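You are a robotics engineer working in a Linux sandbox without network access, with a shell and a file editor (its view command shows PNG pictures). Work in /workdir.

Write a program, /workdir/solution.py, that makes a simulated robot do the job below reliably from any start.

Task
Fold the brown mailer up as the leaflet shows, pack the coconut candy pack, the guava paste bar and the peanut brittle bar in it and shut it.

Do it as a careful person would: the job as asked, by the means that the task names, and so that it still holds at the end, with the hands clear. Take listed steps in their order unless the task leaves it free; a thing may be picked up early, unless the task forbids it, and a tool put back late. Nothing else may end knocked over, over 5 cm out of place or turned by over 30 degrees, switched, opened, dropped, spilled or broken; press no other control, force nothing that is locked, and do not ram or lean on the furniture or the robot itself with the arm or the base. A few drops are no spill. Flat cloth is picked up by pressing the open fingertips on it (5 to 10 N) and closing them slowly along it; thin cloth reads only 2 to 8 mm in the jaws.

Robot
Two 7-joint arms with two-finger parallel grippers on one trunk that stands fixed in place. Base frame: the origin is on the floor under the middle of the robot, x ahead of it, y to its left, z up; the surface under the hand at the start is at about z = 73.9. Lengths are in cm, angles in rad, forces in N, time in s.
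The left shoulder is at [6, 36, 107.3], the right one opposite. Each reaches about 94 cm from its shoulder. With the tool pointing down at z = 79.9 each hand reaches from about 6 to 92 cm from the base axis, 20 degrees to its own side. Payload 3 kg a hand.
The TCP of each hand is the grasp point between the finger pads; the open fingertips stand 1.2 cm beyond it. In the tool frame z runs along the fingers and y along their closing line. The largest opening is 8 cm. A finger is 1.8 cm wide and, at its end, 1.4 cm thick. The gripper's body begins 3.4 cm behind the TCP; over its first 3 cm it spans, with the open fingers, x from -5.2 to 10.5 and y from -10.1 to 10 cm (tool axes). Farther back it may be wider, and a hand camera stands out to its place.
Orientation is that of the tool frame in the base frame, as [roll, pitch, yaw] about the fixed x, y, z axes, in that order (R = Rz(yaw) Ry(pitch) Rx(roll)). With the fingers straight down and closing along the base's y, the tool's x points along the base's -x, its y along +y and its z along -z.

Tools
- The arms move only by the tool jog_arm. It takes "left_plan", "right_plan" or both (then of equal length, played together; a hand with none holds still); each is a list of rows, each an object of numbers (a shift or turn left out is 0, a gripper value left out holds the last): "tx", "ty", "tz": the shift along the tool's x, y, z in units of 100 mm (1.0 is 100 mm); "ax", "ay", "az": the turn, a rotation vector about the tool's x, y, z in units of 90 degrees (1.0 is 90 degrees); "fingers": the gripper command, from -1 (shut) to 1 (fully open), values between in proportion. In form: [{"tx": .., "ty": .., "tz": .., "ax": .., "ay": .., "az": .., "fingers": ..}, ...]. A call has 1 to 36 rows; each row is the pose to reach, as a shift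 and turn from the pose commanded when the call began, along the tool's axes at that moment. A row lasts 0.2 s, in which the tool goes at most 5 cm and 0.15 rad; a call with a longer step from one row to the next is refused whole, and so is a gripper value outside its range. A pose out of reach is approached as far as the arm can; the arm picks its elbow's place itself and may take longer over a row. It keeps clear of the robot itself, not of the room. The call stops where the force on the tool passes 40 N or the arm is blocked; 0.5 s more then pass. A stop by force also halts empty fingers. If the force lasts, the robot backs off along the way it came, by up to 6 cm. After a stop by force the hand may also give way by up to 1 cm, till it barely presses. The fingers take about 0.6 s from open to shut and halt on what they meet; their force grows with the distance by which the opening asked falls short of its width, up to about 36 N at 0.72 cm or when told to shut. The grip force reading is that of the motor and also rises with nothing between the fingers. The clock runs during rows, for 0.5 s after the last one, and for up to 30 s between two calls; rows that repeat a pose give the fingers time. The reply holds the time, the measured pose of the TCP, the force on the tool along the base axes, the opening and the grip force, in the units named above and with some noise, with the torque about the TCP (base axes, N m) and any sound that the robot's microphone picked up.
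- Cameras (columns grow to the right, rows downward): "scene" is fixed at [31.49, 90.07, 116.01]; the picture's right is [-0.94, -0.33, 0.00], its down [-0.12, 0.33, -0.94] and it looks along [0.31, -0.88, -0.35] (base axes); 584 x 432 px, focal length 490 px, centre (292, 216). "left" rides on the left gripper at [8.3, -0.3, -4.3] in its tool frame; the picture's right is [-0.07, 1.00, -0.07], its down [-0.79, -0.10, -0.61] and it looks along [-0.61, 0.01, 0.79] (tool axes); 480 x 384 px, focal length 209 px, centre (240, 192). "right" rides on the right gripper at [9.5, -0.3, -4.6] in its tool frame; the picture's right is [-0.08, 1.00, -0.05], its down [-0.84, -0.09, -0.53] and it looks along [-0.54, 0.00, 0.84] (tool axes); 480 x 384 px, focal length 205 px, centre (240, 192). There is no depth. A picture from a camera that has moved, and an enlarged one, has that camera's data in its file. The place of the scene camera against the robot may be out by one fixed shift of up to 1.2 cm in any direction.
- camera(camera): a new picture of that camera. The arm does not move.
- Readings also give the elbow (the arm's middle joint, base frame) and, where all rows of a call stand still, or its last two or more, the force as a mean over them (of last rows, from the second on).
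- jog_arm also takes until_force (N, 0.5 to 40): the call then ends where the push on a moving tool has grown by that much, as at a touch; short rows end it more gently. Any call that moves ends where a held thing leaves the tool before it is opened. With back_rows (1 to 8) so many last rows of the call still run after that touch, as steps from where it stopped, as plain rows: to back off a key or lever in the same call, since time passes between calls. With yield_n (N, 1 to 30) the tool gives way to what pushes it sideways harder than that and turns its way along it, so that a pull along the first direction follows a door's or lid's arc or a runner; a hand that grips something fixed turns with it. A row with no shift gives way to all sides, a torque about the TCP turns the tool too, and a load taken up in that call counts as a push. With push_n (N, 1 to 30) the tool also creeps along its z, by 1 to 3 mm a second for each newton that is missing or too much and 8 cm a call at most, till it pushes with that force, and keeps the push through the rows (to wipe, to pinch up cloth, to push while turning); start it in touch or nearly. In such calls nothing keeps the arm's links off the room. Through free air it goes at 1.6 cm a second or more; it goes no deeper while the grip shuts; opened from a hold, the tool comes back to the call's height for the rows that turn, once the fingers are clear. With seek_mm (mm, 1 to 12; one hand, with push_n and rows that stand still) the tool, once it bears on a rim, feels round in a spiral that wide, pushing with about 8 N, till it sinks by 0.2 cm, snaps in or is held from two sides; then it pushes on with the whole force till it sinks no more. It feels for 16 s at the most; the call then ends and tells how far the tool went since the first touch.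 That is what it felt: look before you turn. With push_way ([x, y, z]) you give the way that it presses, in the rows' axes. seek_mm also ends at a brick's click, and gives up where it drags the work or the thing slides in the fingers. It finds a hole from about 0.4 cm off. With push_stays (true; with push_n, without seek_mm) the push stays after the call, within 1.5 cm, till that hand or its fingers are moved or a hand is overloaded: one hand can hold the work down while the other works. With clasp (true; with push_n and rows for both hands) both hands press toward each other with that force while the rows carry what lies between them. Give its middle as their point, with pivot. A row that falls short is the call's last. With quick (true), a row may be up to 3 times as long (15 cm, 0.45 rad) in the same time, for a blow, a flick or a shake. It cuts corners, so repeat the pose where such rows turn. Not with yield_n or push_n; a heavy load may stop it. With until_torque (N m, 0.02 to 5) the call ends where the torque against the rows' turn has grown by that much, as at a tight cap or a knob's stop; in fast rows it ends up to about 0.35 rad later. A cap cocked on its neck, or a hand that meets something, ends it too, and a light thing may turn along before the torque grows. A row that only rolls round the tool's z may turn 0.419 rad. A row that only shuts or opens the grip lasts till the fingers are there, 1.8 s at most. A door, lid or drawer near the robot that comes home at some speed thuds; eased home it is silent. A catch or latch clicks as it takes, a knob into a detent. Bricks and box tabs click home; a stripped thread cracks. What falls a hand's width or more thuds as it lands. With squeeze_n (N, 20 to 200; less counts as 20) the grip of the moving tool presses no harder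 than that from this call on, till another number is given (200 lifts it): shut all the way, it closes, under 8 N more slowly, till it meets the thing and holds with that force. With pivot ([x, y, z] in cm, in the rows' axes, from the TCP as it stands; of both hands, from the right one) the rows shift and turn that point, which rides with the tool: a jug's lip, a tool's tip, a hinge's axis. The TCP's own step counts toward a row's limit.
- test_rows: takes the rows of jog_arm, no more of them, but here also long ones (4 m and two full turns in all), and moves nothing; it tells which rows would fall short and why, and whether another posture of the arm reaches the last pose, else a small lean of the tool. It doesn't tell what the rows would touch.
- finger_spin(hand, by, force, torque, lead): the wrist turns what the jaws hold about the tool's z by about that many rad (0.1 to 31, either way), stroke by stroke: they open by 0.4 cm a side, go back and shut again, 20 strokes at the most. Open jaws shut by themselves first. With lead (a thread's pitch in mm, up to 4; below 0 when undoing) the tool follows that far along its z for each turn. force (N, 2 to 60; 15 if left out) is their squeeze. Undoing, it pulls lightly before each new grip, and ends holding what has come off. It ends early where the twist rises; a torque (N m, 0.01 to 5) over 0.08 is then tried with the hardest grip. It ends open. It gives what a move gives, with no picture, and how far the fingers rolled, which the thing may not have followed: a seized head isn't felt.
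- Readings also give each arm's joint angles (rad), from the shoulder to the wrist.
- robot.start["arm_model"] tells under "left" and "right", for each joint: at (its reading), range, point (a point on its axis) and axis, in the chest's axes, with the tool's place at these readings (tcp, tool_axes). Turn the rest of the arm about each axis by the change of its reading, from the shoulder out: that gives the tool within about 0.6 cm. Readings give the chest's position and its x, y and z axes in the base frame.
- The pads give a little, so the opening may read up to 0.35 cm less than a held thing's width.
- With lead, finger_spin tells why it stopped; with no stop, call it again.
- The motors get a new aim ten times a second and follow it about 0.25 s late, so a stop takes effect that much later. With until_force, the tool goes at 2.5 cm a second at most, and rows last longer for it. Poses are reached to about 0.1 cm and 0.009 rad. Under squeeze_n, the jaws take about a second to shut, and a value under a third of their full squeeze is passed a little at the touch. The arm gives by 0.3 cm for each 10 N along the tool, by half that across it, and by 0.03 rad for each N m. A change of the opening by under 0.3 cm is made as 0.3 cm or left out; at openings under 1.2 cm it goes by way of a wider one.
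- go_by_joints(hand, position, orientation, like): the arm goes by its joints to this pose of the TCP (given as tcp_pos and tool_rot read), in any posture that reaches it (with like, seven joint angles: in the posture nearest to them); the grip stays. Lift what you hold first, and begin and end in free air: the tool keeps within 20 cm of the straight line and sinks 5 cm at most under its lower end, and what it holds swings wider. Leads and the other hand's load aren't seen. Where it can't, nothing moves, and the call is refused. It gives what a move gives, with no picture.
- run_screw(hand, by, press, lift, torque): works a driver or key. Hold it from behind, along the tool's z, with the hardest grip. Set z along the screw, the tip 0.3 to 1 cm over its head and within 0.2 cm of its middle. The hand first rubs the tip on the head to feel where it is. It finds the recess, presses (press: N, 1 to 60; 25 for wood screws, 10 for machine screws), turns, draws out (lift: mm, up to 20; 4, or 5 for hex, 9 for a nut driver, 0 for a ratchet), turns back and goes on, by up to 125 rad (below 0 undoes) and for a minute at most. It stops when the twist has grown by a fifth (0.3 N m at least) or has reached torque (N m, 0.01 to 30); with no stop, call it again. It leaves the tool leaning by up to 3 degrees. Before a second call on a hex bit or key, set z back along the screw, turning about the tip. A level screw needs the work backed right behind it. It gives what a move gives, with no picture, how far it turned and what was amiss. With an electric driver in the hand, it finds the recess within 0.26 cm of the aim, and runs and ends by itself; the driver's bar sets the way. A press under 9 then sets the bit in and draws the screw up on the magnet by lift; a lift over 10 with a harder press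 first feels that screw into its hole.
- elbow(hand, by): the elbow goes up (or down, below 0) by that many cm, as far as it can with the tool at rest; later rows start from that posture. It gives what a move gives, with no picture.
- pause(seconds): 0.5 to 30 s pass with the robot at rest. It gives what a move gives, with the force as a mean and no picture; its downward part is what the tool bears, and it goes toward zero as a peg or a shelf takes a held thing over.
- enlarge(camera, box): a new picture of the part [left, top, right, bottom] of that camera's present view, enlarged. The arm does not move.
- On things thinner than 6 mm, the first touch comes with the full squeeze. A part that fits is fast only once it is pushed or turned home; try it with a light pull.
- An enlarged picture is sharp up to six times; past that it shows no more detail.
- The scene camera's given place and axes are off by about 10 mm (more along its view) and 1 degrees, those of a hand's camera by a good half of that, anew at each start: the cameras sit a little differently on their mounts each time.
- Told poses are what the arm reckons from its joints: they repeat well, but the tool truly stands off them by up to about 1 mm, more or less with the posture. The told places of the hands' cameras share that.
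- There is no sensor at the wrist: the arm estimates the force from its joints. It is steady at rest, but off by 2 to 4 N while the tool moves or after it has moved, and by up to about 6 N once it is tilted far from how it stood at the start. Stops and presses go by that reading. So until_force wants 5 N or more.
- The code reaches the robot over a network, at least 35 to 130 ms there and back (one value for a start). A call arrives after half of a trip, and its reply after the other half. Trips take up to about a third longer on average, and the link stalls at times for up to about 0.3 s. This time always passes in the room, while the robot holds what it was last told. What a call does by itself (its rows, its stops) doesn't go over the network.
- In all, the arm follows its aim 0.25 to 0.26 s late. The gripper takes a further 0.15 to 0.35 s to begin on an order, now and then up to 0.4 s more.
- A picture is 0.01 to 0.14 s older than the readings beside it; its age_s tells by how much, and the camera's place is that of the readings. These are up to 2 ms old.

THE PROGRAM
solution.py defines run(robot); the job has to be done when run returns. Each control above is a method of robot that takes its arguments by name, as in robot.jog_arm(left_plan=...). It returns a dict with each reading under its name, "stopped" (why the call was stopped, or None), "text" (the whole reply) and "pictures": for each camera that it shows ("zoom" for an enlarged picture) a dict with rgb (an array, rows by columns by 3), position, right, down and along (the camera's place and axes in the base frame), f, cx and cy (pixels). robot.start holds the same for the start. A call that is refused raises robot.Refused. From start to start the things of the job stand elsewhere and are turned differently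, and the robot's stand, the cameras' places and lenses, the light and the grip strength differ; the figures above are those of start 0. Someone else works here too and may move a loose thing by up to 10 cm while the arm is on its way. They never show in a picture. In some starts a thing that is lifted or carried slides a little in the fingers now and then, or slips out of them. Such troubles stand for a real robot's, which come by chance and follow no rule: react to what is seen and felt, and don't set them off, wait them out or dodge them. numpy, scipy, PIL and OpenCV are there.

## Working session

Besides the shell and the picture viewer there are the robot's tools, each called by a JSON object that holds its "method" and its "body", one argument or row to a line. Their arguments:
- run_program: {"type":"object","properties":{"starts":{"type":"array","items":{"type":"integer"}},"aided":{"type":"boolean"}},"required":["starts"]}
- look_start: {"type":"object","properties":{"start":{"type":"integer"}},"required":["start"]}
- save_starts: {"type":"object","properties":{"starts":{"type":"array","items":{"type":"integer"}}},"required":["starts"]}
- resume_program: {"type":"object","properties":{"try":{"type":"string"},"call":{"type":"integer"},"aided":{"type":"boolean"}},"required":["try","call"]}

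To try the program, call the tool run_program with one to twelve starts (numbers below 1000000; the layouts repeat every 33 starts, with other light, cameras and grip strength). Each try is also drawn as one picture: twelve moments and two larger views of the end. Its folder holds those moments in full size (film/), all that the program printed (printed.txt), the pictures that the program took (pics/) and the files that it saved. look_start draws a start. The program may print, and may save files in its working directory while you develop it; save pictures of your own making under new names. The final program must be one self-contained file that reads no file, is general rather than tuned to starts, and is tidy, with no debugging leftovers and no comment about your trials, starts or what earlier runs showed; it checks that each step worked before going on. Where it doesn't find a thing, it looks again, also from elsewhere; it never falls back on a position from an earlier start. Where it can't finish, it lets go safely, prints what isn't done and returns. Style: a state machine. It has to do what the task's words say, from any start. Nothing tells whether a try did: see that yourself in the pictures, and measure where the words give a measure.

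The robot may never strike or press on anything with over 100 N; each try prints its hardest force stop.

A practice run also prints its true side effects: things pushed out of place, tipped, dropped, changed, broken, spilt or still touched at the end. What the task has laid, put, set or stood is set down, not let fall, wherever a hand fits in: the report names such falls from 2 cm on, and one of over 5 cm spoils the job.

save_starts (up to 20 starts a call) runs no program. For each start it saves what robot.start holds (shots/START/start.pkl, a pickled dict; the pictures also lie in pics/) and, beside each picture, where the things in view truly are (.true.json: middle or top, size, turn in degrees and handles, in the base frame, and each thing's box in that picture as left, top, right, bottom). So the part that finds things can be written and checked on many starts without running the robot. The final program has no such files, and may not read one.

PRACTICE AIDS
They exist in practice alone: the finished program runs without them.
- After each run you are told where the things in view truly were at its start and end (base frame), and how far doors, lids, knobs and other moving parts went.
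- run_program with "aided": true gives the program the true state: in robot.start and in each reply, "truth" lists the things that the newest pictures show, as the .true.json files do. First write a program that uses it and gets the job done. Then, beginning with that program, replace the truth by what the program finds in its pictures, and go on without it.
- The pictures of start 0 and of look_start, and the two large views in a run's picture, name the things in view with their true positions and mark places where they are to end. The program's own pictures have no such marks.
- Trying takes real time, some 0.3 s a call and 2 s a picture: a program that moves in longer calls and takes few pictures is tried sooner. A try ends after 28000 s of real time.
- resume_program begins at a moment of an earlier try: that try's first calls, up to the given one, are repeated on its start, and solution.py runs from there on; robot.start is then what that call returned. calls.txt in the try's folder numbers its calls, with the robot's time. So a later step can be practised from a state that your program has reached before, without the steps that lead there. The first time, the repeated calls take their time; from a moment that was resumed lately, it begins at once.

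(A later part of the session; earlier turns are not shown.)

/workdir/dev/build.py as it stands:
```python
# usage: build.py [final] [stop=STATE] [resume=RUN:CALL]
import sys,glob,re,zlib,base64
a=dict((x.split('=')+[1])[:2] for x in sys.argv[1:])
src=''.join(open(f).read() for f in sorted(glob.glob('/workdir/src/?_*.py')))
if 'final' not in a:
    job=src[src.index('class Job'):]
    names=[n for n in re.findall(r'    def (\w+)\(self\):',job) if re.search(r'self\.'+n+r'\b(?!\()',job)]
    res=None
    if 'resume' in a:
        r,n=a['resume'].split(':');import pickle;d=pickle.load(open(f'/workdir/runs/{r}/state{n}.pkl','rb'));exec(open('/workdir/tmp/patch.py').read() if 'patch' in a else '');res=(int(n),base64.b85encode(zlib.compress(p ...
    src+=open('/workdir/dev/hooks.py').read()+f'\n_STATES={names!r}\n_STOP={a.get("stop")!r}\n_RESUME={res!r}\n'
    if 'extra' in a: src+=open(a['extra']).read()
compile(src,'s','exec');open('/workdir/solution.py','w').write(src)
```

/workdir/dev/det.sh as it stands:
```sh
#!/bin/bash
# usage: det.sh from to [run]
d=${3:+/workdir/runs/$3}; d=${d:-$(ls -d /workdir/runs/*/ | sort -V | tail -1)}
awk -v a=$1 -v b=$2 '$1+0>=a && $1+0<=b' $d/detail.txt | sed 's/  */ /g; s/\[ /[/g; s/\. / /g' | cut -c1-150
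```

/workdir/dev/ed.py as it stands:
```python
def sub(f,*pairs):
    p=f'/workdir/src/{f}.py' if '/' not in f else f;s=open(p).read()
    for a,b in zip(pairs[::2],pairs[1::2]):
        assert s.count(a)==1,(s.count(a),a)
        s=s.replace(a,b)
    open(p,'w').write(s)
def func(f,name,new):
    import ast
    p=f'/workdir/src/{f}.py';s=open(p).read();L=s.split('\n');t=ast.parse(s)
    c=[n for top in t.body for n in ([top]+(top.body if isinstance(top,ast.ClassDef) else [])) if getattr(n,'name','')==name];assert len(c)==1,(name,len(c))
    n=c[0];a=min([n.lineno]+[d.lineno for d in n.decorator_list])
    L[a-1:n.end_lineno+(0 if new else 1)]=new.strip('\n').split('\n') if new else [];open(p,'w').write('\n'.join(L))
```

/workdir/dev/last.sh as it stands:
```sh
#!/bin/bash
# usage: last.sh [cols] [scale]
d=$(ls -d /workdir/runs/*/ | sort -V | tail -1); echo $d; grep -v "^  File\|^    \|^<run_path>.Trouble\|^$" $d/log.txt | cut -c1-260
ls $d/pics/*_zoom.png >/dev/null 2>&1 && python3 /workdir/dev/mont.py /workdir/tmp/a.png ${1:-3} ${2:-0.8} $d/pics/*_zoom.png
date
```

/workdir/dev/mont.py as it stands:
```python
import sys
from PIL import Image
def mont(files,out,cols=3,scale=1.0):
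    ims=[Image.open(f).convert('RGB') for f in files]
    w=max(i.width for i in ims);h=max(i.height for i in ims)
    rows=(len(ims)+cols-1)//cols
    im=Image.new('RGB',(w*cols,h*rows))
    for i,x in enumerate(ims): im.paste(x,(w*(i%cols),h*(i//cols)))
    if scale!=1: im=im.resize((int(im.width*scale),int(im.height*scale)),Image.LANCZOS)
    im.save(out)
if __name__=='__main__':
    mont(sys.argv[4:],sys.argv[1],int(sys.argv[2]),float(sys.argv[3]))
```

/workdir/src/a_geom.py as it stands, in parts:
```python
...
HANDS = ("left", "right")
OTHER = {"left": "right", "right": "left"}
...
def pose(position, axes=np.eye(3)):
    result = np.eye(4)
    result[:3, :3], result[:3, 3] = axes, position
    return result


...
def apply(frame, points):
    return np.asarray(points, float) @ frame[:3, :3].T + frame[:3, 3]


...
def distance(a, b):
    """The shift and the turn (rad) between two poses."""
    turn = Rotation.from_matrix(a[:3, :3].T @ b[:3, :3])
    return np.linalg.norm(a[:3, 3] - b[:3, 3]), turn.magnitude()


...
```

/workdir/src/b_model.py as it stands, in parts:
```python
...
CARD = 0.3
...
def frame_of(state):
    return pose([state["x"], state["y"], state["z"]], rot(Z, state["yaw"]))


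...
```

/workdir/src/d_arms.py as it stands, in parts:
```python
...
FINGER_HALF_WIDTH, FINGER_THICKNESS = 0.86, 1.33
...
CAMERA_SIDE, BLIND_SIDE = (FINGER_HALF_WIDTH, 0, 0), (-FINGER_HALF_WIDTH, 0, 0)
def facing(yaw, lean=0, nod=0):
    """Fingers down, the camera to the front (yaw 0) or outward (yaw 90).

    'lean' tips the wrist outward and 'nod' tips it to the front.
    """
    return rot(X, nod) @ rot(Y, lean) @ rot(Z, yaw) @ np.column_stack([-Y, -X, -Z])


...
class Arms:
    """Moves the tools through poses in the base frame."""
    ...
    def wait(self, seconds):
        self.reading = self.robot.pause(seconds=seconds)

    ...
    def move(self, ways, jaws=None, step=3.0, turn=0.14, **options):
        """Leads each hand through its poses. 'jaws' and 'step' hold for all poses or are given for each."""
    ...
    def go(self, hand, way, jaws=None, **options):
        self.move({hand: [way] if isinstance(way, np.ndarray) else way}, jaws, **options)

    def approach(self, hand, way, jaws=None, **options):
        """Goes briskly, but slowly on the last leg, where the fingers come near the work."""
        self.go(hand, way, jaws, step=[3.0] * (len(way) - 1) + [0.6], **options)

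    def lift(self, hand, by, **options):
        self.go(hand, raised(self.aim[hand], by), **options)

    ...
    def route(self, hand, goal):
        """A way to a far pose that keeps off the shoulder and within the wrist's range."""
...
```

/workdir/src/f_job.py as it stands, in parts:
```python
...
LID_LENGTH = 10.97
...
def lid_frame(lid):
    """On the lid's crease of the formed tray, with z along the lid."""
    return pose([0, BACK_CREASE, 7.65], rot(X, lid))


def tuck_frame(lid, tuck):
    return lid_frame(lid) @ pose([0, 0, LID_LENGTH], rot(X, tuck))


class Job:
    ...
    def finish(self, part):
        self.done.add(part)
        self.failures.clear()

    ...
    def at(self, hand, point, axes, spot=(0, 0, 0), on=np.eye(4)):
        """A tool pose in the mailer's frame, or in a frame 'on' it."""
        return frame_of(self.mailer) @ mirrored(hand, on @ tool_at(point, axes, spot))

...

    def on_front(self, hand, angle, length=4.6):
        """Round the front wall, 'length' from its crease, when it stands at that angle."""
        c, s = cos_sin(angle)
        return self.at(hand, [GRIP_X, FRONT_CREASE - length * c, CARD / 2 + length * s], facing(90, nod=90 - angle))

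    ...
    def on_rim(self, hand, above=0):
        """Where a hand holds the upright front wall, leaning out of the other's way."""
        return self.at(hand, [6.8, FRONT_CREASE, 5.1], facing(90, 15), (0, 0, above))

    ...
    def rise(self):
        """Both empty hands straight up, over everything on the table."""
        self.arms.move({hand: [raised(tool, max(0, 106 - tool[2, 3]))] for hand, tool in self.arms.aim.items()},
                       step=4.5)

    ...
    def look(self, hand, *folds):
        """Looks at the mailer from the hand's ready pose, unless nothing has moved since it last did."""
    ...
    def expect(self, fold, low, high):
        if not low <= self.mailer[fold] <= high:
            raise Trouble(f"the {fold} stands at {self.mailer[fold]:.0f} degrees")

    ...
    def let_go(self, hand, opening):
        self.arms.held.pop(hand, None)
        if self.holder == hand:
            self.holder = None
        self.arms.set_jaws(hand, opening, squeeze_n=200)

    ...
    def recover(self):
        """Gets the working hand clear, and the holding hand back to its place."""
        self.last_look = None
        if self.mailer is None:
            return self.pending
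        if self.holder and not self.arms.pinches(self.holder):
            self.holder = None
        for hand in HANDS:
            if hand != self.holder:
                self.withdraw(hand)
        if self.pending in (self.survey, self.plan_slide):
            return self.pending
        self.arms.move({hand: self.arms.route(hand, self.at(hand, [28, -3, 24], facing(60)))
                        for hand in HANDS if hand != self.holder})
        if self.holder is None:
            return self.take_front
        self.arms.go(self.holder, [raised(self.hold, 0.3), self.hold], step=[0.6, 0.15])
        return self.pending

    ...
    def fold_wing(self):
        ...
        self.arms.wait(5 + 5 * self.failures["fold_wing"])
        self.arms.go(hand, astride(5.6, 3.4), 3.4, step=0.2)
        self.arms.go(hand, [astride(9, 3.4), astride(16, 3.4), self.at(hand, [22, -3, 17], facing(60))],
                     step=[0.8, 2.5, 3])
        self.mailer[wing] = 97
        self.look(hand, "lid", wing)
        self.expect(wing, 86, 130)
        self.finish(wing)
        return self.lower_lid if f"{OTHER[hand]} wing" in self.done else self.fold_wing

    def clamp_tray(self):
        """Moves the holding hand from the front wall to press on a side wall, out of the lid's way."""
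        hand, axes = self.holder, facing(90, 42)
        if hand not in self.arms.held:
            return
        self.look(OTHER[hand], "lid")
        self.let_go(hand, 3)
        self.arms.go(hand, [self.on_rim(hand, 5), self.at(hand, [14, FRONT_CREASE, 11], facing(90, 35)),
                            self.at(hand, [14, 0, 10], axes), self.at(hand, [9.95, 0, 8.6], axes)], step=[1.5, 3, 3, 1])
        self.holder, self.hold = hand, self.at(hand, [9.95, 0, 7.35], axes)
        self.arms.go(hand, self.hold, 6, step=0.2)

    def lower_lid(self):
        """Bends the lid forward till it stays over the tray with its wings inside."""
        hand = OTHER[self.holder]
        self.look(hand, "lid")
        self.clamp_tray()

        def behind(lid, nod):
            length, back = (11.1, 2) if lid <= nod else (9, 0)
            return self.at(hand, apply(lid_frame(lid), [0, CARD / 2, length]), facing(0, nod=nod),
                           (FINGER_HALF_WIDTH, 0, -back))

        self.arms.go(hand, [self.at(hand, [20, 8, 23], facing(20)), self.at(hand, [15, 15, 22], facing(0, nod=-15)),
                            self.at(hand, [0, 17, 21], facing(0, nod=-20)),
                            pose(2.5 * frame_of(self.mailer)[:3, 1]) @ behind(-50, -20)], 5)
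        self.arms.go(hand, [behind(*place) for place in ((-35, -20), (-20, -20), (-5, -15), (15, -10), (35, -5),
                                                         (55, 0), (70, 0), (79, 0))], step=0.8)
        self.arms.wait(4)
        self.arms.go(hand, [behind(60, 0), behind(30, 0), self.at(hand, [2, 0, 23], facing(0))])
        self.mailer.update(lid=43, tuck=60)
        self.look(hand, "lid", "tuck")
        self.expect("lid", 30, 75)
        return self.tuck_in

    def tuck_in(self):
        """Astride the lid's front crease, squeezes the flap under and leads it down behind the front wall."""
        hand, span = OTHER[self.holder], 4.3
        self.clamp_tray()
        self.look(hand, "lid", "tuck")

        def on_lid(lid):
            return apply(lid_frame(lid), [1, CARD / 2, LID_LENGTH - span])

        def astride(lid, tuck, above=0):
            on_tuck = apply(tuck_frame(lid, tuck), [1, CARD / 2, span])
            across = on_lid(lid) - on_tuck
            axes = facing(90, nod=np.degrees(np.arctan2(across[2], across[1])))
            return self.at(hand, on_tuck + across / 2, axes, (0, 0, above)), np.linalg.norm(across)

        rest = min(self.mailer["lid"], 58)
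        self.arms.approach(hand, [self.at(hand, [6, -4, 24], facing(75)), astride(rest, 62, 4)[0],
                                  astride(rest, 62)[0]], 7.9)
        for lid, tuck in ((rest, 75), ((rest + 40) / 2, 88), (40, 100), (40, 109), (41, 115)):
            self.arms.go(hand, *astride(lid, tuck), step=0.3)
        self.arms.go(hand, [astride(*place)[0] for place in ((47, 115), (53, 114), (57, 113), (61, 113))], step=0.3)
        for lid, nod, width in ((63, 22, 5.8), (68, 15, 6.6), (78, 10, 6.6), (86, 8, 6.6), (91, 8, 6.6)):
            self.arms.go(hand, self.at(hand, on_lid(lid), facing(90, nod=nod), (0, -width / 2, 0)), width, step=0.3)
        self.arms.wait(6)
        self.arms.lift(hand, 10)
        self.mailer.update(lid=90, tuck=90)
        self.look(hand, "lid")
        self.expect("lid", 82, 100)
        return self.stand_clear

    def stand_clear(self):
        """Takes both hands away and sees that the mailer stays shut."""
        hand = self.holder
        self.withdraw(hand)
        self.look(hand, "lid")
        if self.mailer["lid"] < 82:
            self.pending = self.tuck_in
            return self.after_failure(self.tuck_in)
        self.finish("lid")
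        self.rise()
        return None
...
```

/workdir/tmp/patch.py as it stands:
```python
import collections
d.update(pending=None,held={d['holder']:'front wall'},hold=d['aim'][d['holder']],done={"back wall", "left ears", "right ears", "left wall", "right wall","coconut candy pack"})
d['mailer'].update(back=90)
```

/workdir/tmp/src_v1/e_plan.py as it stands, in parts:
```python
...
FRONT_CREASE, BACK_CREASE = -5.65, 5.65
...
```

```bash
cd /workdir && python3 - <<'E'
import sys;sys.path.insert(0,'dev')
from ed import *
func('f_job','clamp_tray','')
func('f_job','lower_lid','''
    def lower_lid(self):
        """Bends the lid forward till it stays over the tray with its wings inside.

        The fingers slide down the lid as they push, which keeps the loose mailer on its base.
        """
        if self.holder:
            self.first = self.holder
            self.let_go(self.first, 3)
            self.arms.go(self.first, [self.on_rim(self.first, 5), self.aside(self.first)], step=[1.5, 3])
        hand = OTHER[self.first]
        self.look(hand, "lid")

        def behind(lid, nod, length=9.0):
            length, back = (11.1, 11.1 - length) if lid <= nod else (length, 0)
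            return self.at(hand, apply(lid_frame(lid), [0, CARD / 2, length]), facing(180, nod=nod),
                           (-FINGER_HALF_WIDTH, 0, -back))

        self.arms.go(hand, [self.at(hand, [20, 8, 23], facing(120)), self.at(hand, [12, 16, 24], facing(170, nod=-15)),
                            self.at(hand, [0, 17, 22], facing(180, nod=-20)),
                            pose(2 * frame_of(self.mailer)[:3, 1]) @ behind(-50, -20, 9.8)], 6)
        self.arms.go(hand, [behind(*place) for place in (
            (-35, -20, 9.6), (-20, -20, 9.3), (-5, -20, 8.9), (15, -15, 8.4), (35, -10, 7.9), (55, -5, 7.5), (70, 0, 7.3),
            (79, 0, 7.3))], step=0.7)
        self.arms.wait(4)
        self.arms.go(hand, [behind(60, 0, 7.3), behind(30, 0, 7.3), self.at(hand, [2, 9, 16], facing(180, nod=-20))])
        self.mailer.update(lid=43, tuck=60)
        self.look(self.first, "lid", "tuck")
        self.expect("lid", 30, 75)
        return self.tuck_in
''')
func('f_job','tuck_in','''
    def tuck_in(self):
        """Astride the lid's front crease, squeezes the flap under and leads it down behind the front wall.

        The other hand's fingers stand behind the back wall, so that the squeeze cannot push the mailer off.
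        """
        hand, other, span = self.first, OTHER[self.first], 4.3
        self.look(hand, "lid", "tuck")

        def backing(gap, z):
            return self.at(other, [0, BACK_CREASE + CARD / 2 + gap, z], facing(180, nod=-25), BLIND_SIDE)

        def on_lid(lid):
            return apply(lid_frame(lid), [1, CARD / 2, LID_LENGTH - span])

        def astride(lid, tuck, above=0):
            on_tuck = apply(tuck_frame(lid, tuck), [1, CARD / 2, span])
            across = on_lid(lid) - on_tuck
            axes = facing(90, nod=np.degrees(np.arctan2(across[2], across[1])))
            return self.at(hand, on_tuck + across / 2, axes, (0, 0, above)), np.linalg.norm(across)

        if distance(self.arms.aim[other], backing(3, 16))[0] > 8:
            self.arms.go(other, [self.at(other, [22, 12, 24], facing(130)), backing(6, 22)])
        self.arms.go(other, [backing(2.5, 10), backing(1, 5), backing(-0.3, 5)], 7, step=[3, 1, 0.25])
        self.look(hand, "lid", "tuck")
        rest = min(self.mailer["lid"], 58)
        self.arms.approach(hand, [self.at(hand, [6, -4, 24], facing(75)), astride(rest, 62, 4)[0],
                                  astride(rest, 62)[0]], 7.9)
        for lid, tuck in ((rest, 75), ((rest + 42) / 2, 88), (42, 100), (42, 109), (43, 115)):
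            self.arms.go(hand, *astride(lid, tuck), step=0.3)
        self.arms.go(hand, [astride(*place)[0] for place in ((47, 115), (53, 115), (57, 114), (61, 113))], step=0.3)
        for lid, nod, width in ((63, 22, 5.8), (68, 15, 6.6), (78, 10, 6.6), (86, 8, 6.6), (91, 8, 6.6)):
            self.arms.go(hand, self.at(hand, on_lid(lid), facing(90, nod=nod), (0, -width / 2, 0)), width, step=0.3)
            if lid == 63:
                self.arms.go(other, [backing(4, 7), backing(9, 14), self.at(other, [24, 14, 22], facing(140))])
        self.arms.wait(6)
        self.arms.lift(hand, 10)
        self.mailer.update(lid=90, tuck=90)
        self.look(hand, "lid")
        self.expect("lid", 82, 100)
        self.finish("lid")
        self.rise()
        return None
''')
func('f_job','stand_clear','')
sub('f_job','''    def on_front(self''','''    def aside(self, hand):
        return self.at(hand, [28, -3, 24], facing(60))

    def on_front(self''','''self.arms.move({hand: self.arms.route(hand, self.at(hand, [28, -3, 24], facing(60)))
                        for hand in HANDS if hand != self.holder})
''','''self.arms.move({hand: self.arms.route(hand, self.aside(hand)) for hand in HANDS if hand != self.holder})
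        if self.pending in (self.lower_lid, self.tuck_in):
            return self.pending
''')
E
grep -n "^def run" -B4 src/f_job.py; cat > tmp/x1.py <<'E'
_mv=Arms.move
def _move(self,ways,jaws=None,step=3.,**k):
    if len(ways)==1 and np.ndim(step)==0 and step in(.7,.3) and np.ndim(jaws)==0:
        for h,w in ways.items():
            for T in w: _mv(self,{h:[T]},jaws,step,**k)
        return
    return _mv(self,ways,jaws,step,**k)
Arms.move=_move
TRIES=1
E
python3 dev/build.py resume=087_start6:346 extra=tmp/x1.py
```

```text
798-        self.rise()
799-        return None
800-
801-
802:def run(robot):
```

{"method": "resume_program", "body": {
  "try": "087_start6",
  "call": 346,
  "aided": true
}}

```text
start 6: the program ran to its end; ended at 720 s after 25 calls; force stops 0; side effects: none; picture: runs/088_start6/film.png
truly, at the start (base frame, cm): brown mailer middle [41.4, -2.8, 74.3], turned -110.0 degrees; coconut candy pack middle [46.5, 42.3, 75.0]; brown mailer inside top [41.8, -3.0, 74.5], turned -110.0 degrees; guava paste bar middle [44.9, -30.5, 75.0], turned -99.0 degrees; peanut brittle bar middle [66.4, -28.1, 75.0], turned 175.0 degrees; brown mailer right lid wing middle [54.8, -20.0, 74.3], turned to 0.0 degrees (shut 90.0, open 0.0); brown mailer left wall top middle [47.5, 13.8, 74.3], turned to 0.0 degrees (shut 90.0, open 0.0); brown mailer left inner wall middle [48.9, 17.5, 74.3], turned to 0.0 degrees (shut 90.0, open 0.0); brown mailer right back ear middle [45.9, -17.3, 74.3], turned to 0.0 degrees (shut 90.0, open 0.0); brown mailer left outer wall middle [46.1, 9.9, 74.3], turned to -0.0 degrees (shut 90.0, open 0.0); brown mailer left back ear middle [54.2, 5.2, 74.3], turned to 0.0 degrees (shut 90.0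, open 0.0); brown mailer right inner wall middle [33.9, -23.2, 74.3], turned to 0.0 degrees (shut 90.0, open 0.0); brown mailer right wall top middle [35.3, -19.4, 74.3], turned to 0.0 degrees (shut 90.0, open 0.0); brown mailer left front ear middle [36.9, 11.7, 74.3], turned to -0.0 degrees (shut 90.0, open 0.0); brown mailer left lid wing middle [62.8, 1.5, 74.3], turned to 0.0 degrees (shut 90.0, open 0.0); brown mailer right outer wall middle [36.7, -15.6, 74.3], turned to -0.0 degrees (shut 90.0, open 0.0)
truly, at the end (base frame, cm): brown mailer middle [37.1, -3.6, 74.3], turned -90.0 degrees; coconut candy pack middle [37.2, -1.8, 75.3]; guava paste bar middle [37.5, -4.6, 77.0], turned -90.0 degrees; peanut brittle bar middle [37.1, -4.6, 78.7], turned -90.0 degrees; brown mailer lid middle [38.8, -3.6, 85.8], turned to 42.3 degrees (shut 90.0, open 0.0); brown mailer tuck flap middle [31.8, -3.6, 89.0], turned to 60.7 degrees (shut 90.0, open 0.0); brown mailer left lid wing middle [36.8, 4.8, 83.9], turned to 96.7 degrees (shut 90.0, open 0.0); brown mailer right lid wing middle [36.9, -12.2, 83.9], turned to 92.8 degrees (shut 90.0, open 0.0); brown mailer back wall middle [42.7, -3.6, 78.1], turned to 91.0 degrees (shut 90.0, open 0.0); brown mailer right wall top middle [37.1, -13.1, 81.8], turned to 88.7 degrees (shut 90.0, open 0.0); brown mailer left wall top middle [37.0, 5.9, 81.8], turned to 87.3 degrees (shut 90.0, open 0.0); brown mailer right back ear middle [40.2, -13.1, 77.9], turned to 89.5 degrees (shut 90.0, open 0.0); brown mailer right inner wall middle [37.1, -12.7, 78.1], turned to 90.7 degrees (shut 90.0, open 0.0); brown mailer left inner wall middle [37.0, 5.5, 78.2], turned to 92.2 degrees (shut 90.0, open 0.0); brown mailer right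 outer wall middle [37.1, -13.5, 78.1], turned to 89.6 degrees (shut 90.0, open 0.0); brown mailer left outer wall middle [37.0, 6.2, 78.1], turned to 89.6 degrees (shut 90.0, open 0.0)
truly, parts that move: brown mailer right lid wing turns from 90 (shut) to 0 (open) degrees: 0 at the start, 0 to 162.7 on the way, 92.8 at the end; brown mailer left wall top turns from 90 (shut) to 0 (open) degrees: 0 at the start, 0 to 87.7 on the way, 87.3 at the end; brown mailer left inner wall turns from 90 (shut) to 0 (open) degrees: 0 at the start, 0 to 92.2 on the way, 92.2 at the end; brown mailer right back ear turns from 90 (shut) to 0 (open) degrees: 0 at the start, 0 to 89.5 on the way, 89.5 at the end; brown mailer left outer wall turns from 90 (shut) to 0 (open) degrees: -0 at the start, -0 to 89.7 on the way, 89.6 at the end; brown mailer left back ear turns from 90 (shut) to 0 (open) degrees: 0 at the start, 0 to 0 on the way, 0 at the end; brown mailer right inner wall turns from 90 (shut) to 0 (open) degrees: 0 at the start, 0 to 90.7 on the way, 90.7 at the end; brown mailer right wall top turns from 90 (shut) to 0 (open) degrees: 0 at the start, 0 to 88.9 on the way, 88.7 at the end
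tuck_in: right hand out of reach, approached as far as the arm can
Not done: lid.
```

```bash
cd /workdir && sed -i "s/sed 's\/  \*\/ \/g;/sed 's\/ g[0-9]*@[^ ]* q3:[^ ]*\/\/; s\/  *\/ \/g;/" dev/det.sh; bash dev/last.sh;  bash dev/det.sh 347 400
```

```text
/workdir/runs/088_start6/
lower_lid #346 t0   
   fit#350l 173 0.92 [0.04 -0.00 -0.1 -0.3] -> [0.02 0.01 -0.1 -0.3] lid=-50 | BW=90 FW=90 LLW=97 LOW=90 LWT=87 lid=-50 RBE=90 RIW=91 RLW=93 ROW=90 RWT=89 TF=60 
   fit#363r 121 0.67 [0.00 -0.15 -0.1 -0.1] -> [-0.05 0.28 -0.1 -1.1] lid=44 tuck=59 | BW=91 LIW=92 lid=43 
tuck_in #363 t704  [-0.05 0.28 -0.1 -1.1] 
   fit#366r 123 0.65 [-0.09 -0.24 -0.1 -0.3] -> [-0.05 0.17 -0.1 -0.8] lid=44 tuck=56 |  
   ! 367 tuck_in {'right hand out of reach, approached as far as the arm can': 'row 6 (row 6: the arm would meet the other arm; short by 0.4 cm and 0.017 rad)'}
   TROUBLE 367 tuck_in>approach>go>_move right hand out of reach, approached as far as the arm can 
give_up #367 t712  [-0.05 0.09 -0.1 -0.7] 
work [ 38  -4 -90] [ 34.95  -3.5  -90.  ] right
END #371 t720 real67  {'gap': (16.2, 370)}
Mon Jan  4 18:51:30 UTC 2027
347 let_go lF[1 0 -2] R[6.8 -5.7 5.1]F[-1 -1 -3]w2.99 BW=90 FW=90 LLW=97 LOW=90 LWT=87 lid=-50 RBE=90 RIW=91 RLW=93 ROW=90 RWT=89 TF=60 [0.04 -0.00 -0
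348 lower_lid lF[0 0 -1] R[28 -3.1 24 ]F[-1 -1 -2]w2.99 [0.04 -0.00 -0.1 -0.3]
349 look L[-18 -3 21.]F[-1 0 -1]w8.0 rF[-1 -1 -2] [0.04 -0.00 -0.1 -0.3]
351 lower_lid L[-0 16.5 13.1]F[0 0 1]w6.0 rF[-1 -2 -1] [0.02 0.01 -0.1 -0.3]
352 lower_lid L[-0 12.4 14.9]F[0 2 -1]w6.0 rF[-1 -2 -2] lid=-35 [0.02 0.01 -0.1 -0.3]
353 lower_lid L[-0 9.8 16 ]F[1 1 -2]w6.0 rF[-1 -2 -2] lid=-21 [0.02 0.01 -0.1 -0.3]
354 lower_lid L[-0 7.4 16.1]F[0 1 0]w6.0 rF[-1 -2 -2] BW=91 lid=-7 [0.02 0.01 -0.1 -0.3]
355 lower_lid L[-0 4.4 15.5]F[0 1 0]w6.0 rF[-1 -1 -2] lid=14 [0.02 0.01 -0.1 -0.3]
356 lower_lid L[-0.1 2.1 14 ]F[-1 1 1]w6.0 rF[-1 -2 -1] lid=33 [0.02 0.01 -0.1 -0.3]
357 lower_lid L[-0 0.5 12 ]F[0 0 1]w6.0 rF[-1 -2 -1] lid=53 [0.00 -0.05 -0.1 -0.1]
358 lower_lid L[-0 -0.3 10.3]F[-1 -1 3]w6.0 rF[-1 -2 -2] lid=68 [0.01 -0.15 -0.1 -0.1]
359 lower_lid L[0 -0.6 9.2]F[-1 -1 2]w6.0 rF[-2 -2 -2] lid=77 [0.01 -0.15 -0.1 -0.1]
360 lower_lid lF[-1 0 2] rF[-2 -2 -2] [0.01 -0.15 -0.1 -0.1]
361 lower_lid L[-2 9 16.]F[0 0 -2]w6.0 rF[-2 -2 -1] lid=43 [0.01 -0.15 -0.1 -0.1]
362 look lF[-1 0 -1] R[18 -3 21.]F[0 -2 -1]w8.0 [0.01 -0.15 -0.1 -0.1]
364 tuck_in L[-0 6.3 4.6]F[-1 3 0]w6.99 rF[0 -2 -1] LIW=92 [-0.09 -0.24 -0.1 -0.3]
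365 look lF[-1 2 -1] R[18 -2.9 21 ]F[0 -1 -2]w8.0 [-0.09 -0.24 -0.1 -0.3]
367 tuck_in lF[0 0 -1] R[4.5 -3.3 22.1]F[0 -1 0]w8.0 [-0.05 0.09 -0.1 -0.7]
368 let_go L[0.1 6.7 4.6]F[0 0 -1]w8.0 rF[0 -1 0] [-0.05 0.09 -0.1 -0.7]
369 withdraw L[0.1 9.3 20.8]F[1 0 -2]w8.0 rF[-1 0 0] [-0.06 0.10 -0.1 -0.9]
370 let_go lF[1 0 -1] R[4.6 -3.3 22.1]F[-1 0 0]w8.0 [-0.06 0.10 -0.1 -0.9]
371 withdraw lF[-1 -1 -1] R[4.6 -2.8 28 ]F[-1 -3 -2]w8.0 [-0.05 0.09 -0.1 -0.7]
```

```bash
cd /workdir && wc -l src/*.py && cat src/a_geom.py src/b_model.py
```

```text
   84 src/a_geom.py
   94 src/b_model.py
  301 src/c_vision.py
  160 src/d_arms.py
  155 src/e_plan.py
  803 src/f_job.py
 1597 total
"""Folds the brown mailer, packs three sweets into it and shuts it.

The job is a state machine (class Job). Lengths are in cm and angles in degrees.

Mailer frame: the origin lies on the table under the middle of the mailer's base,
x runs to the right, y toward the lid and z up. Moves are written for the right
hand working on the right side; they are mirrored for the left hand.
"""
import copy
import itertools
from collections import Counter, namedtuple

import cv2
import numpy as np
from scipy.spatial.transform import Rotation

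HANDS = ("left", "right")
OTHER = {"left": "right", "right": "left"}
SIDE = {"left": -1, "right": 1}
COCONUT, GUAVA, PEANUT = SWEETS = ("coconut candy pack", "guava paste bar", "peanut brittle bar")


class Trouble(Exception):
    """A step did not have the result that it should have."""


# ---------------------------------------------------------------- geometry

X, Y, Z = np.eye(3)


def rot(axis, degrees):
    return Rotation.from_rotvec(np.asarray(axis, float) * np.radians(degrees)).as_matrix()


def pose(position, axes=np.eye(3)):
    result = np.eye(4)
    result[:3, :3], result[:3, 3] = axes, position
    return result


def hinge(point, axis, degrees):
    """The turn about an axis through a point."""
    turn = rot(axis, degrees)
    return pose(point - turn @ point, turn)


def apply(frame, points):
    return np.asarray(points, float) @ frame[:3, :3].T + frame[:3, 3]


def raised(frame, by):
    return pose([0, 0, by]) @ frame


def distance(a, b):
    """The shift and the turn (rad) between two poses."""
    turn = Rotation.from_matrix(a[:3, :3].T @ b[:3, :3])
    return np.linalg.norm(a[:3, 3] - b[:3, 3]), turn.magnitude()


def blend(a, b, share):
    turn = Rotation.from_matrix(a[:3, :3].T @ b[:3, :3]).as_rotvec()
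    axes = a[:3, :3] @ Rotation.from_rotvec(turn * share).as_matrix()
    return pose(a[:3, 3] + share * (b[:3, 3] - a[:3, 3]), axes)


def cos_sin(degrees):
    return np.cos(np.radians(degrees)), np.sin(np.radians(degrees))


def wrapped(degrees):
    return (degrees + 180) % 360 - 180


def at_height(points, z):
    points = np.asarray(points, float)
    return np.concatenate([points, np.full(points.shape[:-1] + (1,), z)], -1)


def rectangle(left, right, low, high):
    return [(left, low), (right, low), (right, high), (left, high)]


# ---------------------------------------------------------------- shapes
# A thing's state is a dict: x, y, z, yaw, and its fold angles or its size.

CARD = 0.3
SWEET_HEIGHT = 1.65


class Slab:
    """A flat outline of some thickness, with points and outward normals along its rim."""

    def __init__(self, corners, thickness=CARD, spacing=0.8):
        corners = np.array(corners, float)
        if cv2.contourArea(corners.astype(np.float32), oriented=True) < 0:
            corners = corners[::-1]
        rim, normals = [], []
        for a, b in zip(corners, np.roll(corners, -1, 0)):
            length = np.linalg.norm(b - a)
            count = max(1, round(length / spacing))
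            rim += [a + (b - a) * (i + 0.5) / count for i in range(count)]
            normals += [np.array([b[1] - a[1], a[0] - b[0]]) / length] * count
        self.corners, self.thickness = corners, thickness
        self.rim, self.normals = np.array(rim), np.array(normals)


Panel = namedtuple("Panel", "parent crease outward slab")


def mailer_panels():
    """The cutting pattern: each panel hangs on its parent, 'crease' cm along 'outward'."""
    def both_halves(half):
        return Slab(half + [(-x, y) for x, y in half[::-1]])

    front = [(0.5, -12.15), (1.05, -13.1), (9.5, -13.1), (9.5, -5.65)]
    tuck = [(8.3, 24.12), (8.3, 28.75), (8.0, 29.9), (7.15, 30.75), (6.0, 31.05)]
    ear = [(9.5, 5.95), (14.35, 5.95), (14.75, 6.4), (14.75, 11.35), (12.3, 12.75), (9.5, 12.95)]
    wing = [(8.7, 13.4), (10, 13.6), (11.3, 14.2), (12.9, 15.35), (14.2, 16.6), (15.35, 18),
            (15.35, 21.1), (8.7, 23.45)]
    inner = [(18.02, -5.4), (25.45, -5.1), (25.45, 5.1), (18.02, 5.4)]
    panels = {
        "base": Panel(None, 0, Y, both_halves([(9.82, -5.65), (9.82, 5.65)])),
        "front": Panel("base", 5.65, -Y, both_halves(front)),
        "back": Panel("base", 5.65, Y, both_halves([(9.5, 5.65), (9.5, 13.15)])),
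        "lid": Panel("back", 13.15, Y, both_halves([(8.7, 13.15), (8.7, 24.12)])),
        "tuck": Panel("lid", 24.12, Y, both_halves(tuck)),
    }
    for side, sign in SIDE.items():
        for name, parent, crease, corners in (
                ("front ear", "front", 9.49, np.multiply(ear, [1, -1])),
                ("back ear", "back", 9.49, ear),
                ("wing", "lid", 8.7, wing),
                ("wall", "base", 9.82, rectangle(9.82, 17.33, -5.8, 5.8)),
                ("top", f"{side} wall", 17.33, rectangle(17.33, 18.02, -5.6, 5.6)),
                ("inner", f"{side} top", 18.02, inner)):
            slab = Slab(np.multiply(corners, [sign, 1]))
            panels[f"{side} {name}"] = Panel(parent, crease, sign * X, slab)
    return panels


PANELS = mailer_panels()
SWEET = Slab(rectangle(-5, 5, -2.5, 2.5), SWEET_HEIGHT, 0.5)


def frame_of(state):
    return pose([state["x"], state["y"], state["z"]], rot(Z, state["yaw"]))


def folded(state, name, angle):
    """The state with one crease at another angle. A side wall's three creases go together."""
    return {**state, **{name.replace("wall", panel): angle for panel in ("wall", "top", "inner")}}


def panel_frames(state):
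    """For each panel, the frame that takes it from the flat pattern to where it stands."""
    frames = {None: frame_of(state)}
    for name, panel in PANELS.items():
        crease = panel.crease * panel.outward + CARD / 2 * Z
        axis = [panel.outward[1], -panel.outward[0], 0]
        frames[name] = frames[panel.parent] @ hinge(crease, axis, state.get(name, 0))
    return frames


def mailer_shape(state):
    frames = panel_frames(state)
    return [(frames[name], panel.slab) for name, panel in PANELS.items()]


def sweet_shape(state):
    return [(frame_of(state) @ np.diag([state["length"] / 10, state["width"] / 5, 1, 1]), SWEET)]


def footprint(shape):
    return [apply(frame, at_height(slab.corners, 0))[:, :2] for frame, slab in shape]
```

```bash
cd /workdir && cat src/c_vision.py
```

```text
# ---------------------------------------------------------------- seeing

def lookup(image, pixels, outside=0):
    pixels = np.asarray(pixels, np.float32)
    return cv2.remap(image, pixels[..., 0], pixels[..., 1], cv2.INTER_LINEAR,
                     borderValue=(outside,) * 4)


class View:
    """A hand camera's picture, sorted by colour. 'tone' is the card's hue in that camera."""

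    def __init__(self, picture, hand, tone=None):
        self.picture, self.hand = picture, hand
        self.place = np.array(picture["position"], float)
        self.axes = np.column_stack([picture[key] for key in ("right", "down", "along")])
        self.spread = 0.0
        colour = np.log(cv2.GaussianBlur(picture["rgb"].astype(np.float32), (0, 0), 0.8) + 4)
        self.red = colour[..., 0] - colour[..., 1]
        self.blue = colour[..., 2] - colour[..., 1]
        self.light = colour[..., 1]
        self.tone, leeway = (tone, 0.17) if tone is not None else ((0.14, -0.35), 0.28)
        red, blue = self.red - self.tone[0], self.blue - self.tone[1]
        self.table = ((red < -0.32) & (self.light > 3.6)).astype(np.float32)
        self.card = ((abs(red) < 0.26) & (abs(blue + 0.03) < leeway)).astype(np.float32)

    def corrected(self, mount):
        """The view with its mount's error taken out: shift, turn and the blur of edges."""
        view = copy.copy(self)
        view.place = self.place + self.axes @ mount[:3]
        view.axes = self.axes @ Rotation.from_rotvec(mount[3:6]).as_matrix()
        view.spread = mount[6]
        return view

    def pixels(self, points):
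        local = (points - self.place) @ self.axes
        centre = np.array([self.picture["cx"], self.picture["cy"]]) - 0.5
        return centre + self.picture["f"] * local[..., :2] / np.maximum(local[..., 2:], 0.5)

    def wrapper(self, sweet):
        """Where the picture has the colour of that sweet's wrapper."""
        red, blue = self.red - self.tone[0], self.blue - self.tone[1]
        if sweet == GUAVA:
            match = red > 0.25
        elif sweet == PEANUT:
            match = (blue < -0.25) & (abs(red) < 0.3)
        else:
            match = (blue > 0.08) & (abs(red + 0.14) < 0.16) & (self.light > np.median(self.light))
        return match.astype(np.float32)

    def cover(self, shape):
        """The pixels on which the shape lies."""
        cover = np.zeros(self.red.shape, np.uint8)
        for frame, slab in shape:
            for z in (0, slab.thickness):
                corners = self.pixels(apply(frame, at_height(slab.corners, z)))
                cv2.fillPoly(cover, [np.round(corners * 8).astype(np.int32)], 1, shift=3)
        return cover

    def agreement(self, mailer):
        """By how many pixels card outweighs table where the mailer would be."""
        return float(np.sum((self.card - self.table) * self.cover(mailer_shape(mailer))))

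    def contrast(self, mailer, name):
        """How clearly the free edges of that panel show."""
        frame, (_, _, outward, slab) = panel_frames(mailer)[name], PANELS[name]
        points = apply(frame, at_height(slab.rim, CARD / 2))
        free = (slab.normals @ outward[:2] > -0.9) & (points[:, 2] > mailer["z"] + 1)
        start = self.pixels(points)
        along = self.pixels(apply(frame, at_height(slab.rim + slab.normals[:, ::-1] * [-0.25, 0.25], CARD / 2))) - start
        across = along[:, ::-1] * [1, -1] / (np.linalg.norm(along, axis=1, keepdims=True) + 1e-9)
        steps = [np.ptp(lookup(self.light, (start + shift * along)[:, None] + across[:, None] * np.c_[-2:3]), axis=1)
                 for shift in (-1, 0, 1)]
        return np.sum(np.minimum(steps, 0.25).mean(0) * free) / max(1, free.sum())

    def edges(self, shape, reach, card):
        """Pairs the shape's outline with the nearby steps from the thing to the table.

        Gives each pair's slab, point on the slab, outward direction and place in the
        picture, and how many outline points lie in the picture at all.
        """
        parts = []
        for index, (frame, slab) in enumerate(shape):
            along = slab.normals[:, ::-1] * [-1, 1]
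            low, high, ahead, beside = (
                self.pixels(apply(frame, at_height(points, z))) for points, z in (
                    (slab.rim, 0), (slab.rim, slab.thickness),
                    (slab.rim + 0.1 * along, 0), (slab.rim + 0.1 * slab.normals, 0)))
            out = (ahead - low)[:, ::-1] * [1, -1]
            out /= np.linalg.norm(out, axis=1, keepdims=True) + 1e-9
            out *= np.sign(np.sum(out * (beside - low), 1, keepdims=True))
            upper = np.sum(out * (high - low), 1, keepdims=True) > 0
            parts.append((np.full(len(out), index), np.hstack([slab.rim, upper * slab.thickness]),
                          out, np.where(upper, high, low)))
        index, points, out, start = map(np.concatenate, zip(*parts))

        def sample(image, offsets, outside=0):
            return lookup(image, start[:, None] + out[:, None] * offsets[:, None], outside)

        bare = sample(self.cover(shape), np.array([2.0, 4.0]), 1).max(1) == 0
        offsets = np.arange(-reach, reach + 0.1, 0.25)
        step = sum(sample(self.red, offsets - d) - sample(self.red, offsets + d) for d in (1, 2))
        inside = self.card if card else 1 - self.table
        fits = (sample(self.table, offsets + 3) > 0.5) & (sample(inside, offsets - 3) > 0.5)
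        peak = (step >= np.roll(step, 1, 1)) & (step >= np.roll(step, -1, 1))
        score = step * fits * peak * (abs(offsets) < reach) * (1 - 0.4 * abs(offsets) / reach)
        keep = bare & (score.max(1) > 0.2)
        found = start + out * offsets[score.argmax(1), None]
        return (index[keep], points[keep], out[keep], found[keep]), bare.sum()


Fit = namedtuple("Fit", "state matched share")
MOUNT_DOUBT = (0.6, 0.6, 0.6, 0.012, 0.012, 0.012, 0.5)


def mount_of(state, hand):
    return np.array([state.get((hand, i), 0.0) for i in range(len(MOUNT_DOUBT))])


def fit_outline(shape_of, guess, doubt, views, reaches=(14, 9, 5, 3)):
    """Adjusts the state's entries named in 'doubt' till its outline lies on the one seen."""
    keys, scale = list(doubt), np.array(list(doubt.values()), float)
    first = np.array([guess.get(key, 0.0) for key in keys])

    def unpack(change):
        state = {**guess, **dict(zip(keys, first + change * scale))}
        cameras = [v.corrected(mount_of(state, v.hand)) if (v.hand, 0) in doubt else v for v in views]
        return state, shape_of(state), cameras

    def misfit(change):
        _, shape, cameras = unpack(change)
        frames = np.array([frame for frame, _ in shape])
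        gaps = []
        for view, (index, points, out, found) in zip(cameras, pairs):
            placed = np.einsum("nij,nj->ni", frames[index, :3, :3], points) + frames[index, :3, 3]
            gaps.append(np.sum((view.pixels(placed) - found) * out, 1) + view.spread)
        return np.concatenate(gaps)

    change, unit = np.zeros(len(keys)), np.eye(len(keys))
    for reach in reaches:
        _, shape, cameras = unpack(change)
        pairs, shown = zip(*(view.edges(shape, reach, shape_of is mailer_shape) for view in cameras))
        gaps = misfit(change)
        slope = np.column_stack([(misfit(change + 0.01 * way) - gaps) / 0.01 for way in unit])
        move = np.zeros(len(keys))
        for tolerance in (reach, reach / 2, reach / 4, reach / 4):
            weighted = slope.T / (1 + ((gaps + slope @ move) / tolerance) ** 2) ** 2
            move = -np.linalg.solve(weighted @ slope + unit, weighted @ gaps + change)
        change += move
    matched = int(np.sum(abs(misfit(change)) < 1.5))
    return Fit(unpack(change)[0], matched, matched / max(1, sum(shown)))


FOLD_RANGE = {"front": (0, 110), "back": (0, 120), "lid": (-80, 92), "tuck": (-20, 110),
              "ear": (-60, 120), "wing": (-10, 125), "wall": (0, 91)}


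def fold_angle(view, mailer, name):
    """The angle of one crease that fits the picture best."""
    def score(angle):
        state = folded(mailer, name, angle)
        return view.agreement(state) / 3000 + view.contrast(state, name) - abs(angle - mailer.get(name, 0)) / 800

    return max(range(*FOLD_RANGE[name.split()[-1]], 2), key=score)


def search_mailer(views, mailer):
    """Roughly where the mailer has got to, when it is no longer where it was."""
    for shift, turn in ((3, 12), (0.8, 3)):
        places = [{**mailer, "x": mailer["x"] + i * shift, "y": mailer["y"] + j * shift, "yaw": mailer["yaw"] + k * turn}
                  for i, j, k in itertools.product(range(-4, 5), range(-4, 5), range(-3, 4))]
        mailer = max(places, key=lambda place: sum(view.agreement(place) for view in views))
    return mailer


def in_tray(view, mailer, name, expected=False):
    """Whether the tray's opening shows that sweet's wrapper."""
    return expected


class Grid:
    """A plan of the table top, with rows along the robot's x and columns along its y."""
    CELL = 0.5
    ORIGIN = np.array([5.0, -85.0])
    POINTS = np.stack(np.meshgrid(np.arange(5, 105, CELL), np.arange(-85, 85, CELL), indexing="ij"), -1)

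    @classmethod
    def cells(cls, points):
        return ((points - cls.ORIGIN) / cls.CELL)[..., ::-1]

    @classmethod
    def seen(cls, view, image, z):
        return lookup(image, view.pixels(at_height(cls.POINTS, z)))

    @classmethod
    def drawn(cls, polygons):
        plan = np.zeros(cls.POINTS.shape[:2], np.uint8)
        for corners in polygons:
            cv2.fillPoly(plan, [np.round(cls.cells(corners) * 8).astype(np.int32)], 1, shift=3)
        return plan > 0

    @classmethod
    def away_from(cls, taken):
        return cls.CELL * cv2.distanceTransform((~taken).astype(np.uint8), cv2.DIST_L2, 5)

    @classmethod
    def least(cls, plan, points):
        return float(lookup(plan, cls.cells(points[None, :, :2])).min())

    @classmethod
    def search(cls, layers, yaws, radius):
        """The best place and turn for (plan, pattern) layers, the patterns drawn round PIVOT."""
        size = 2 * round(radius / cls.CELL) + 1
        centre = cls.cells(np.array([PIVOT["x"], PIVOT["y"]]))
        best = (-np.inf, None)
        for yaw in yaws:
            warp = cv2.getRotationMatrix2D(tuple(centre), yaw, 1)
            warp[:, 2] += size // 2 - centre
            score = sum(cv2.filter2D(np.float32(plan), -1,
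                                     cv2.warpAffine(np.float32(pattern / pattern.sum()), warp, (size, size)),
                                     borderType=cv2.BORDER_CONSTANT) for plan, pattern in layers)
            if score.max() > best[0]:
                x, y = cls.POINTS[np.unravel_index(score.argmax(), score.shape)]
                best = (score.max(), {"x": x, "y": y, "yaw": float(yaw)})
        return best


PIVOT = {"x": 55.0, "y": 0.0, "z": 0.0, "yaw": 0.0}


def bare_table(views, z):
    return np.max([Grid.seen(view, view.table, z) for view in views], 0) > 0.5


def find_blank(views, z):
    """Roughly where the flat blank lies."""
    card = sum(Grid.seen(view, view.card, z) for view in views)
    table = sum(Grid.seen(view, view.table, z) for view in views)
    votes = (card - table) / np.maximum(card + table, 1)
    blank = Grid.drawn(footprint(mailer_shape(PIVOT)))
    around = ~blank & (Grid.away_from(blank) < 3)
    score, place = Grid.search([(votes, blank), (-votes, around)], range(-180, 180, 3), 36)
    if score < 0.9:
        raise Trouble("the flat mailer is not to be seen")
    return {**place, "z": z}


def card_tone(views, mailer):
    """The card's hue as these views of one camera show it."""
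    points = apply(frame_of(mailer), at_height(np.mgrid[-8:8.5, -12:30].T, CARD))
    hues = np.concatenate([
        lookup(np.dstack([view.red, view.blue]), view.pixels(points))[lookup(view.card, view.pixels(points)) > 0.9]
        for view in views])
    if len(hues) < 50:
        raise Trouble("a hand camera does not see the mailer")
    return np.median(hues, 0)


def find_sweets(views, mailer, names, near=None):
    """The states of those of the named sweets that the views show."""
    z = mailer["z"] + SWEET_HEIGHT / 2
    clear = bare_table(views, z) | Grid.drawn(footprint(mailer_shape(mailer)))
    shown = np.maximum(sum(Grid.seen(view, np.ones_like(view.red), z) for view in views), 1)
    allowed = ~clear
    if near is not None:
        allowed &= np.linalg.norm(Grid.POINTS - [near["x"], near["y"]], axis=-1) < 20
    size = {"z": mailer["z"], "length": 10.3, "width": 5.0}
    body = Grid.drawn(footprint(sweet_shape({**PIVOT, "length": 9.3, "width": 4.2})))
    around = abs(Grid.away_from(body) - 1.9) < 0.6
    found = {}
    for name in sorted(names, key=lambda name: name == COCONUT):
        colour = sum(Grid.seen(view, view.wrapper(name), z) for view in views) / shown
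        score, place = Grid.search([(np.minimum(colour, 0.6) * allowed - clear, body), (clear, around)],
                                   range(0, 180, 6), 9)
        if score < 1.05:
            continue
        fit = fit_outline(sweet_shape, {**size, **place}, SWEET_DOUBT, views)
        if fit.matched > 20 and 8.5 < fit.state["length"] < 13 and 3.7 < fit.state["width"] < 6.6:
            found[name] = fit.state
            allowed &= Grid.away_from(Grid.drawn(footprint(sweet_shape(fit.state)))) > 1
    return found


SWEET_DOUBT = {"x": 2, "y": 2, "yaw": 15, "length": 1, "width": 0.6}


def find_table_edge(views, z):
    """The table's near edge as the line x = slope * y + offset."""
    top = cv2.morphologyEx(bare_table(views, z).astype(np.uint8), cv2.MORPH_OPEN, np.ones((7, 7)))
    columns = np.flatnonzero(top.any(0))
    points = Grid.POINTS[top.argmax(0)[columns], columns] - [Grid.CELL / 2, 0]
    on_line = np.zeros(len(points), bool)
    for a, b in itertools.combinations(points[::6], 2):
        slope = (b[0] - a[0]) / (b[1] - a[1])
        close = abs(points[:, 0] - a[0] - slope * (points[:, 1] - a[1])) < 0.6
        if abs(slope) < 0.8 and close.sum() > on_line.sum():
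            on_line = close
    if on_line.sum() < 60:
        raise Trouble("the table's edge is not to be seen")
    return np.polyfit(points[on_line, 1], points[on_line, 0], 1)
```

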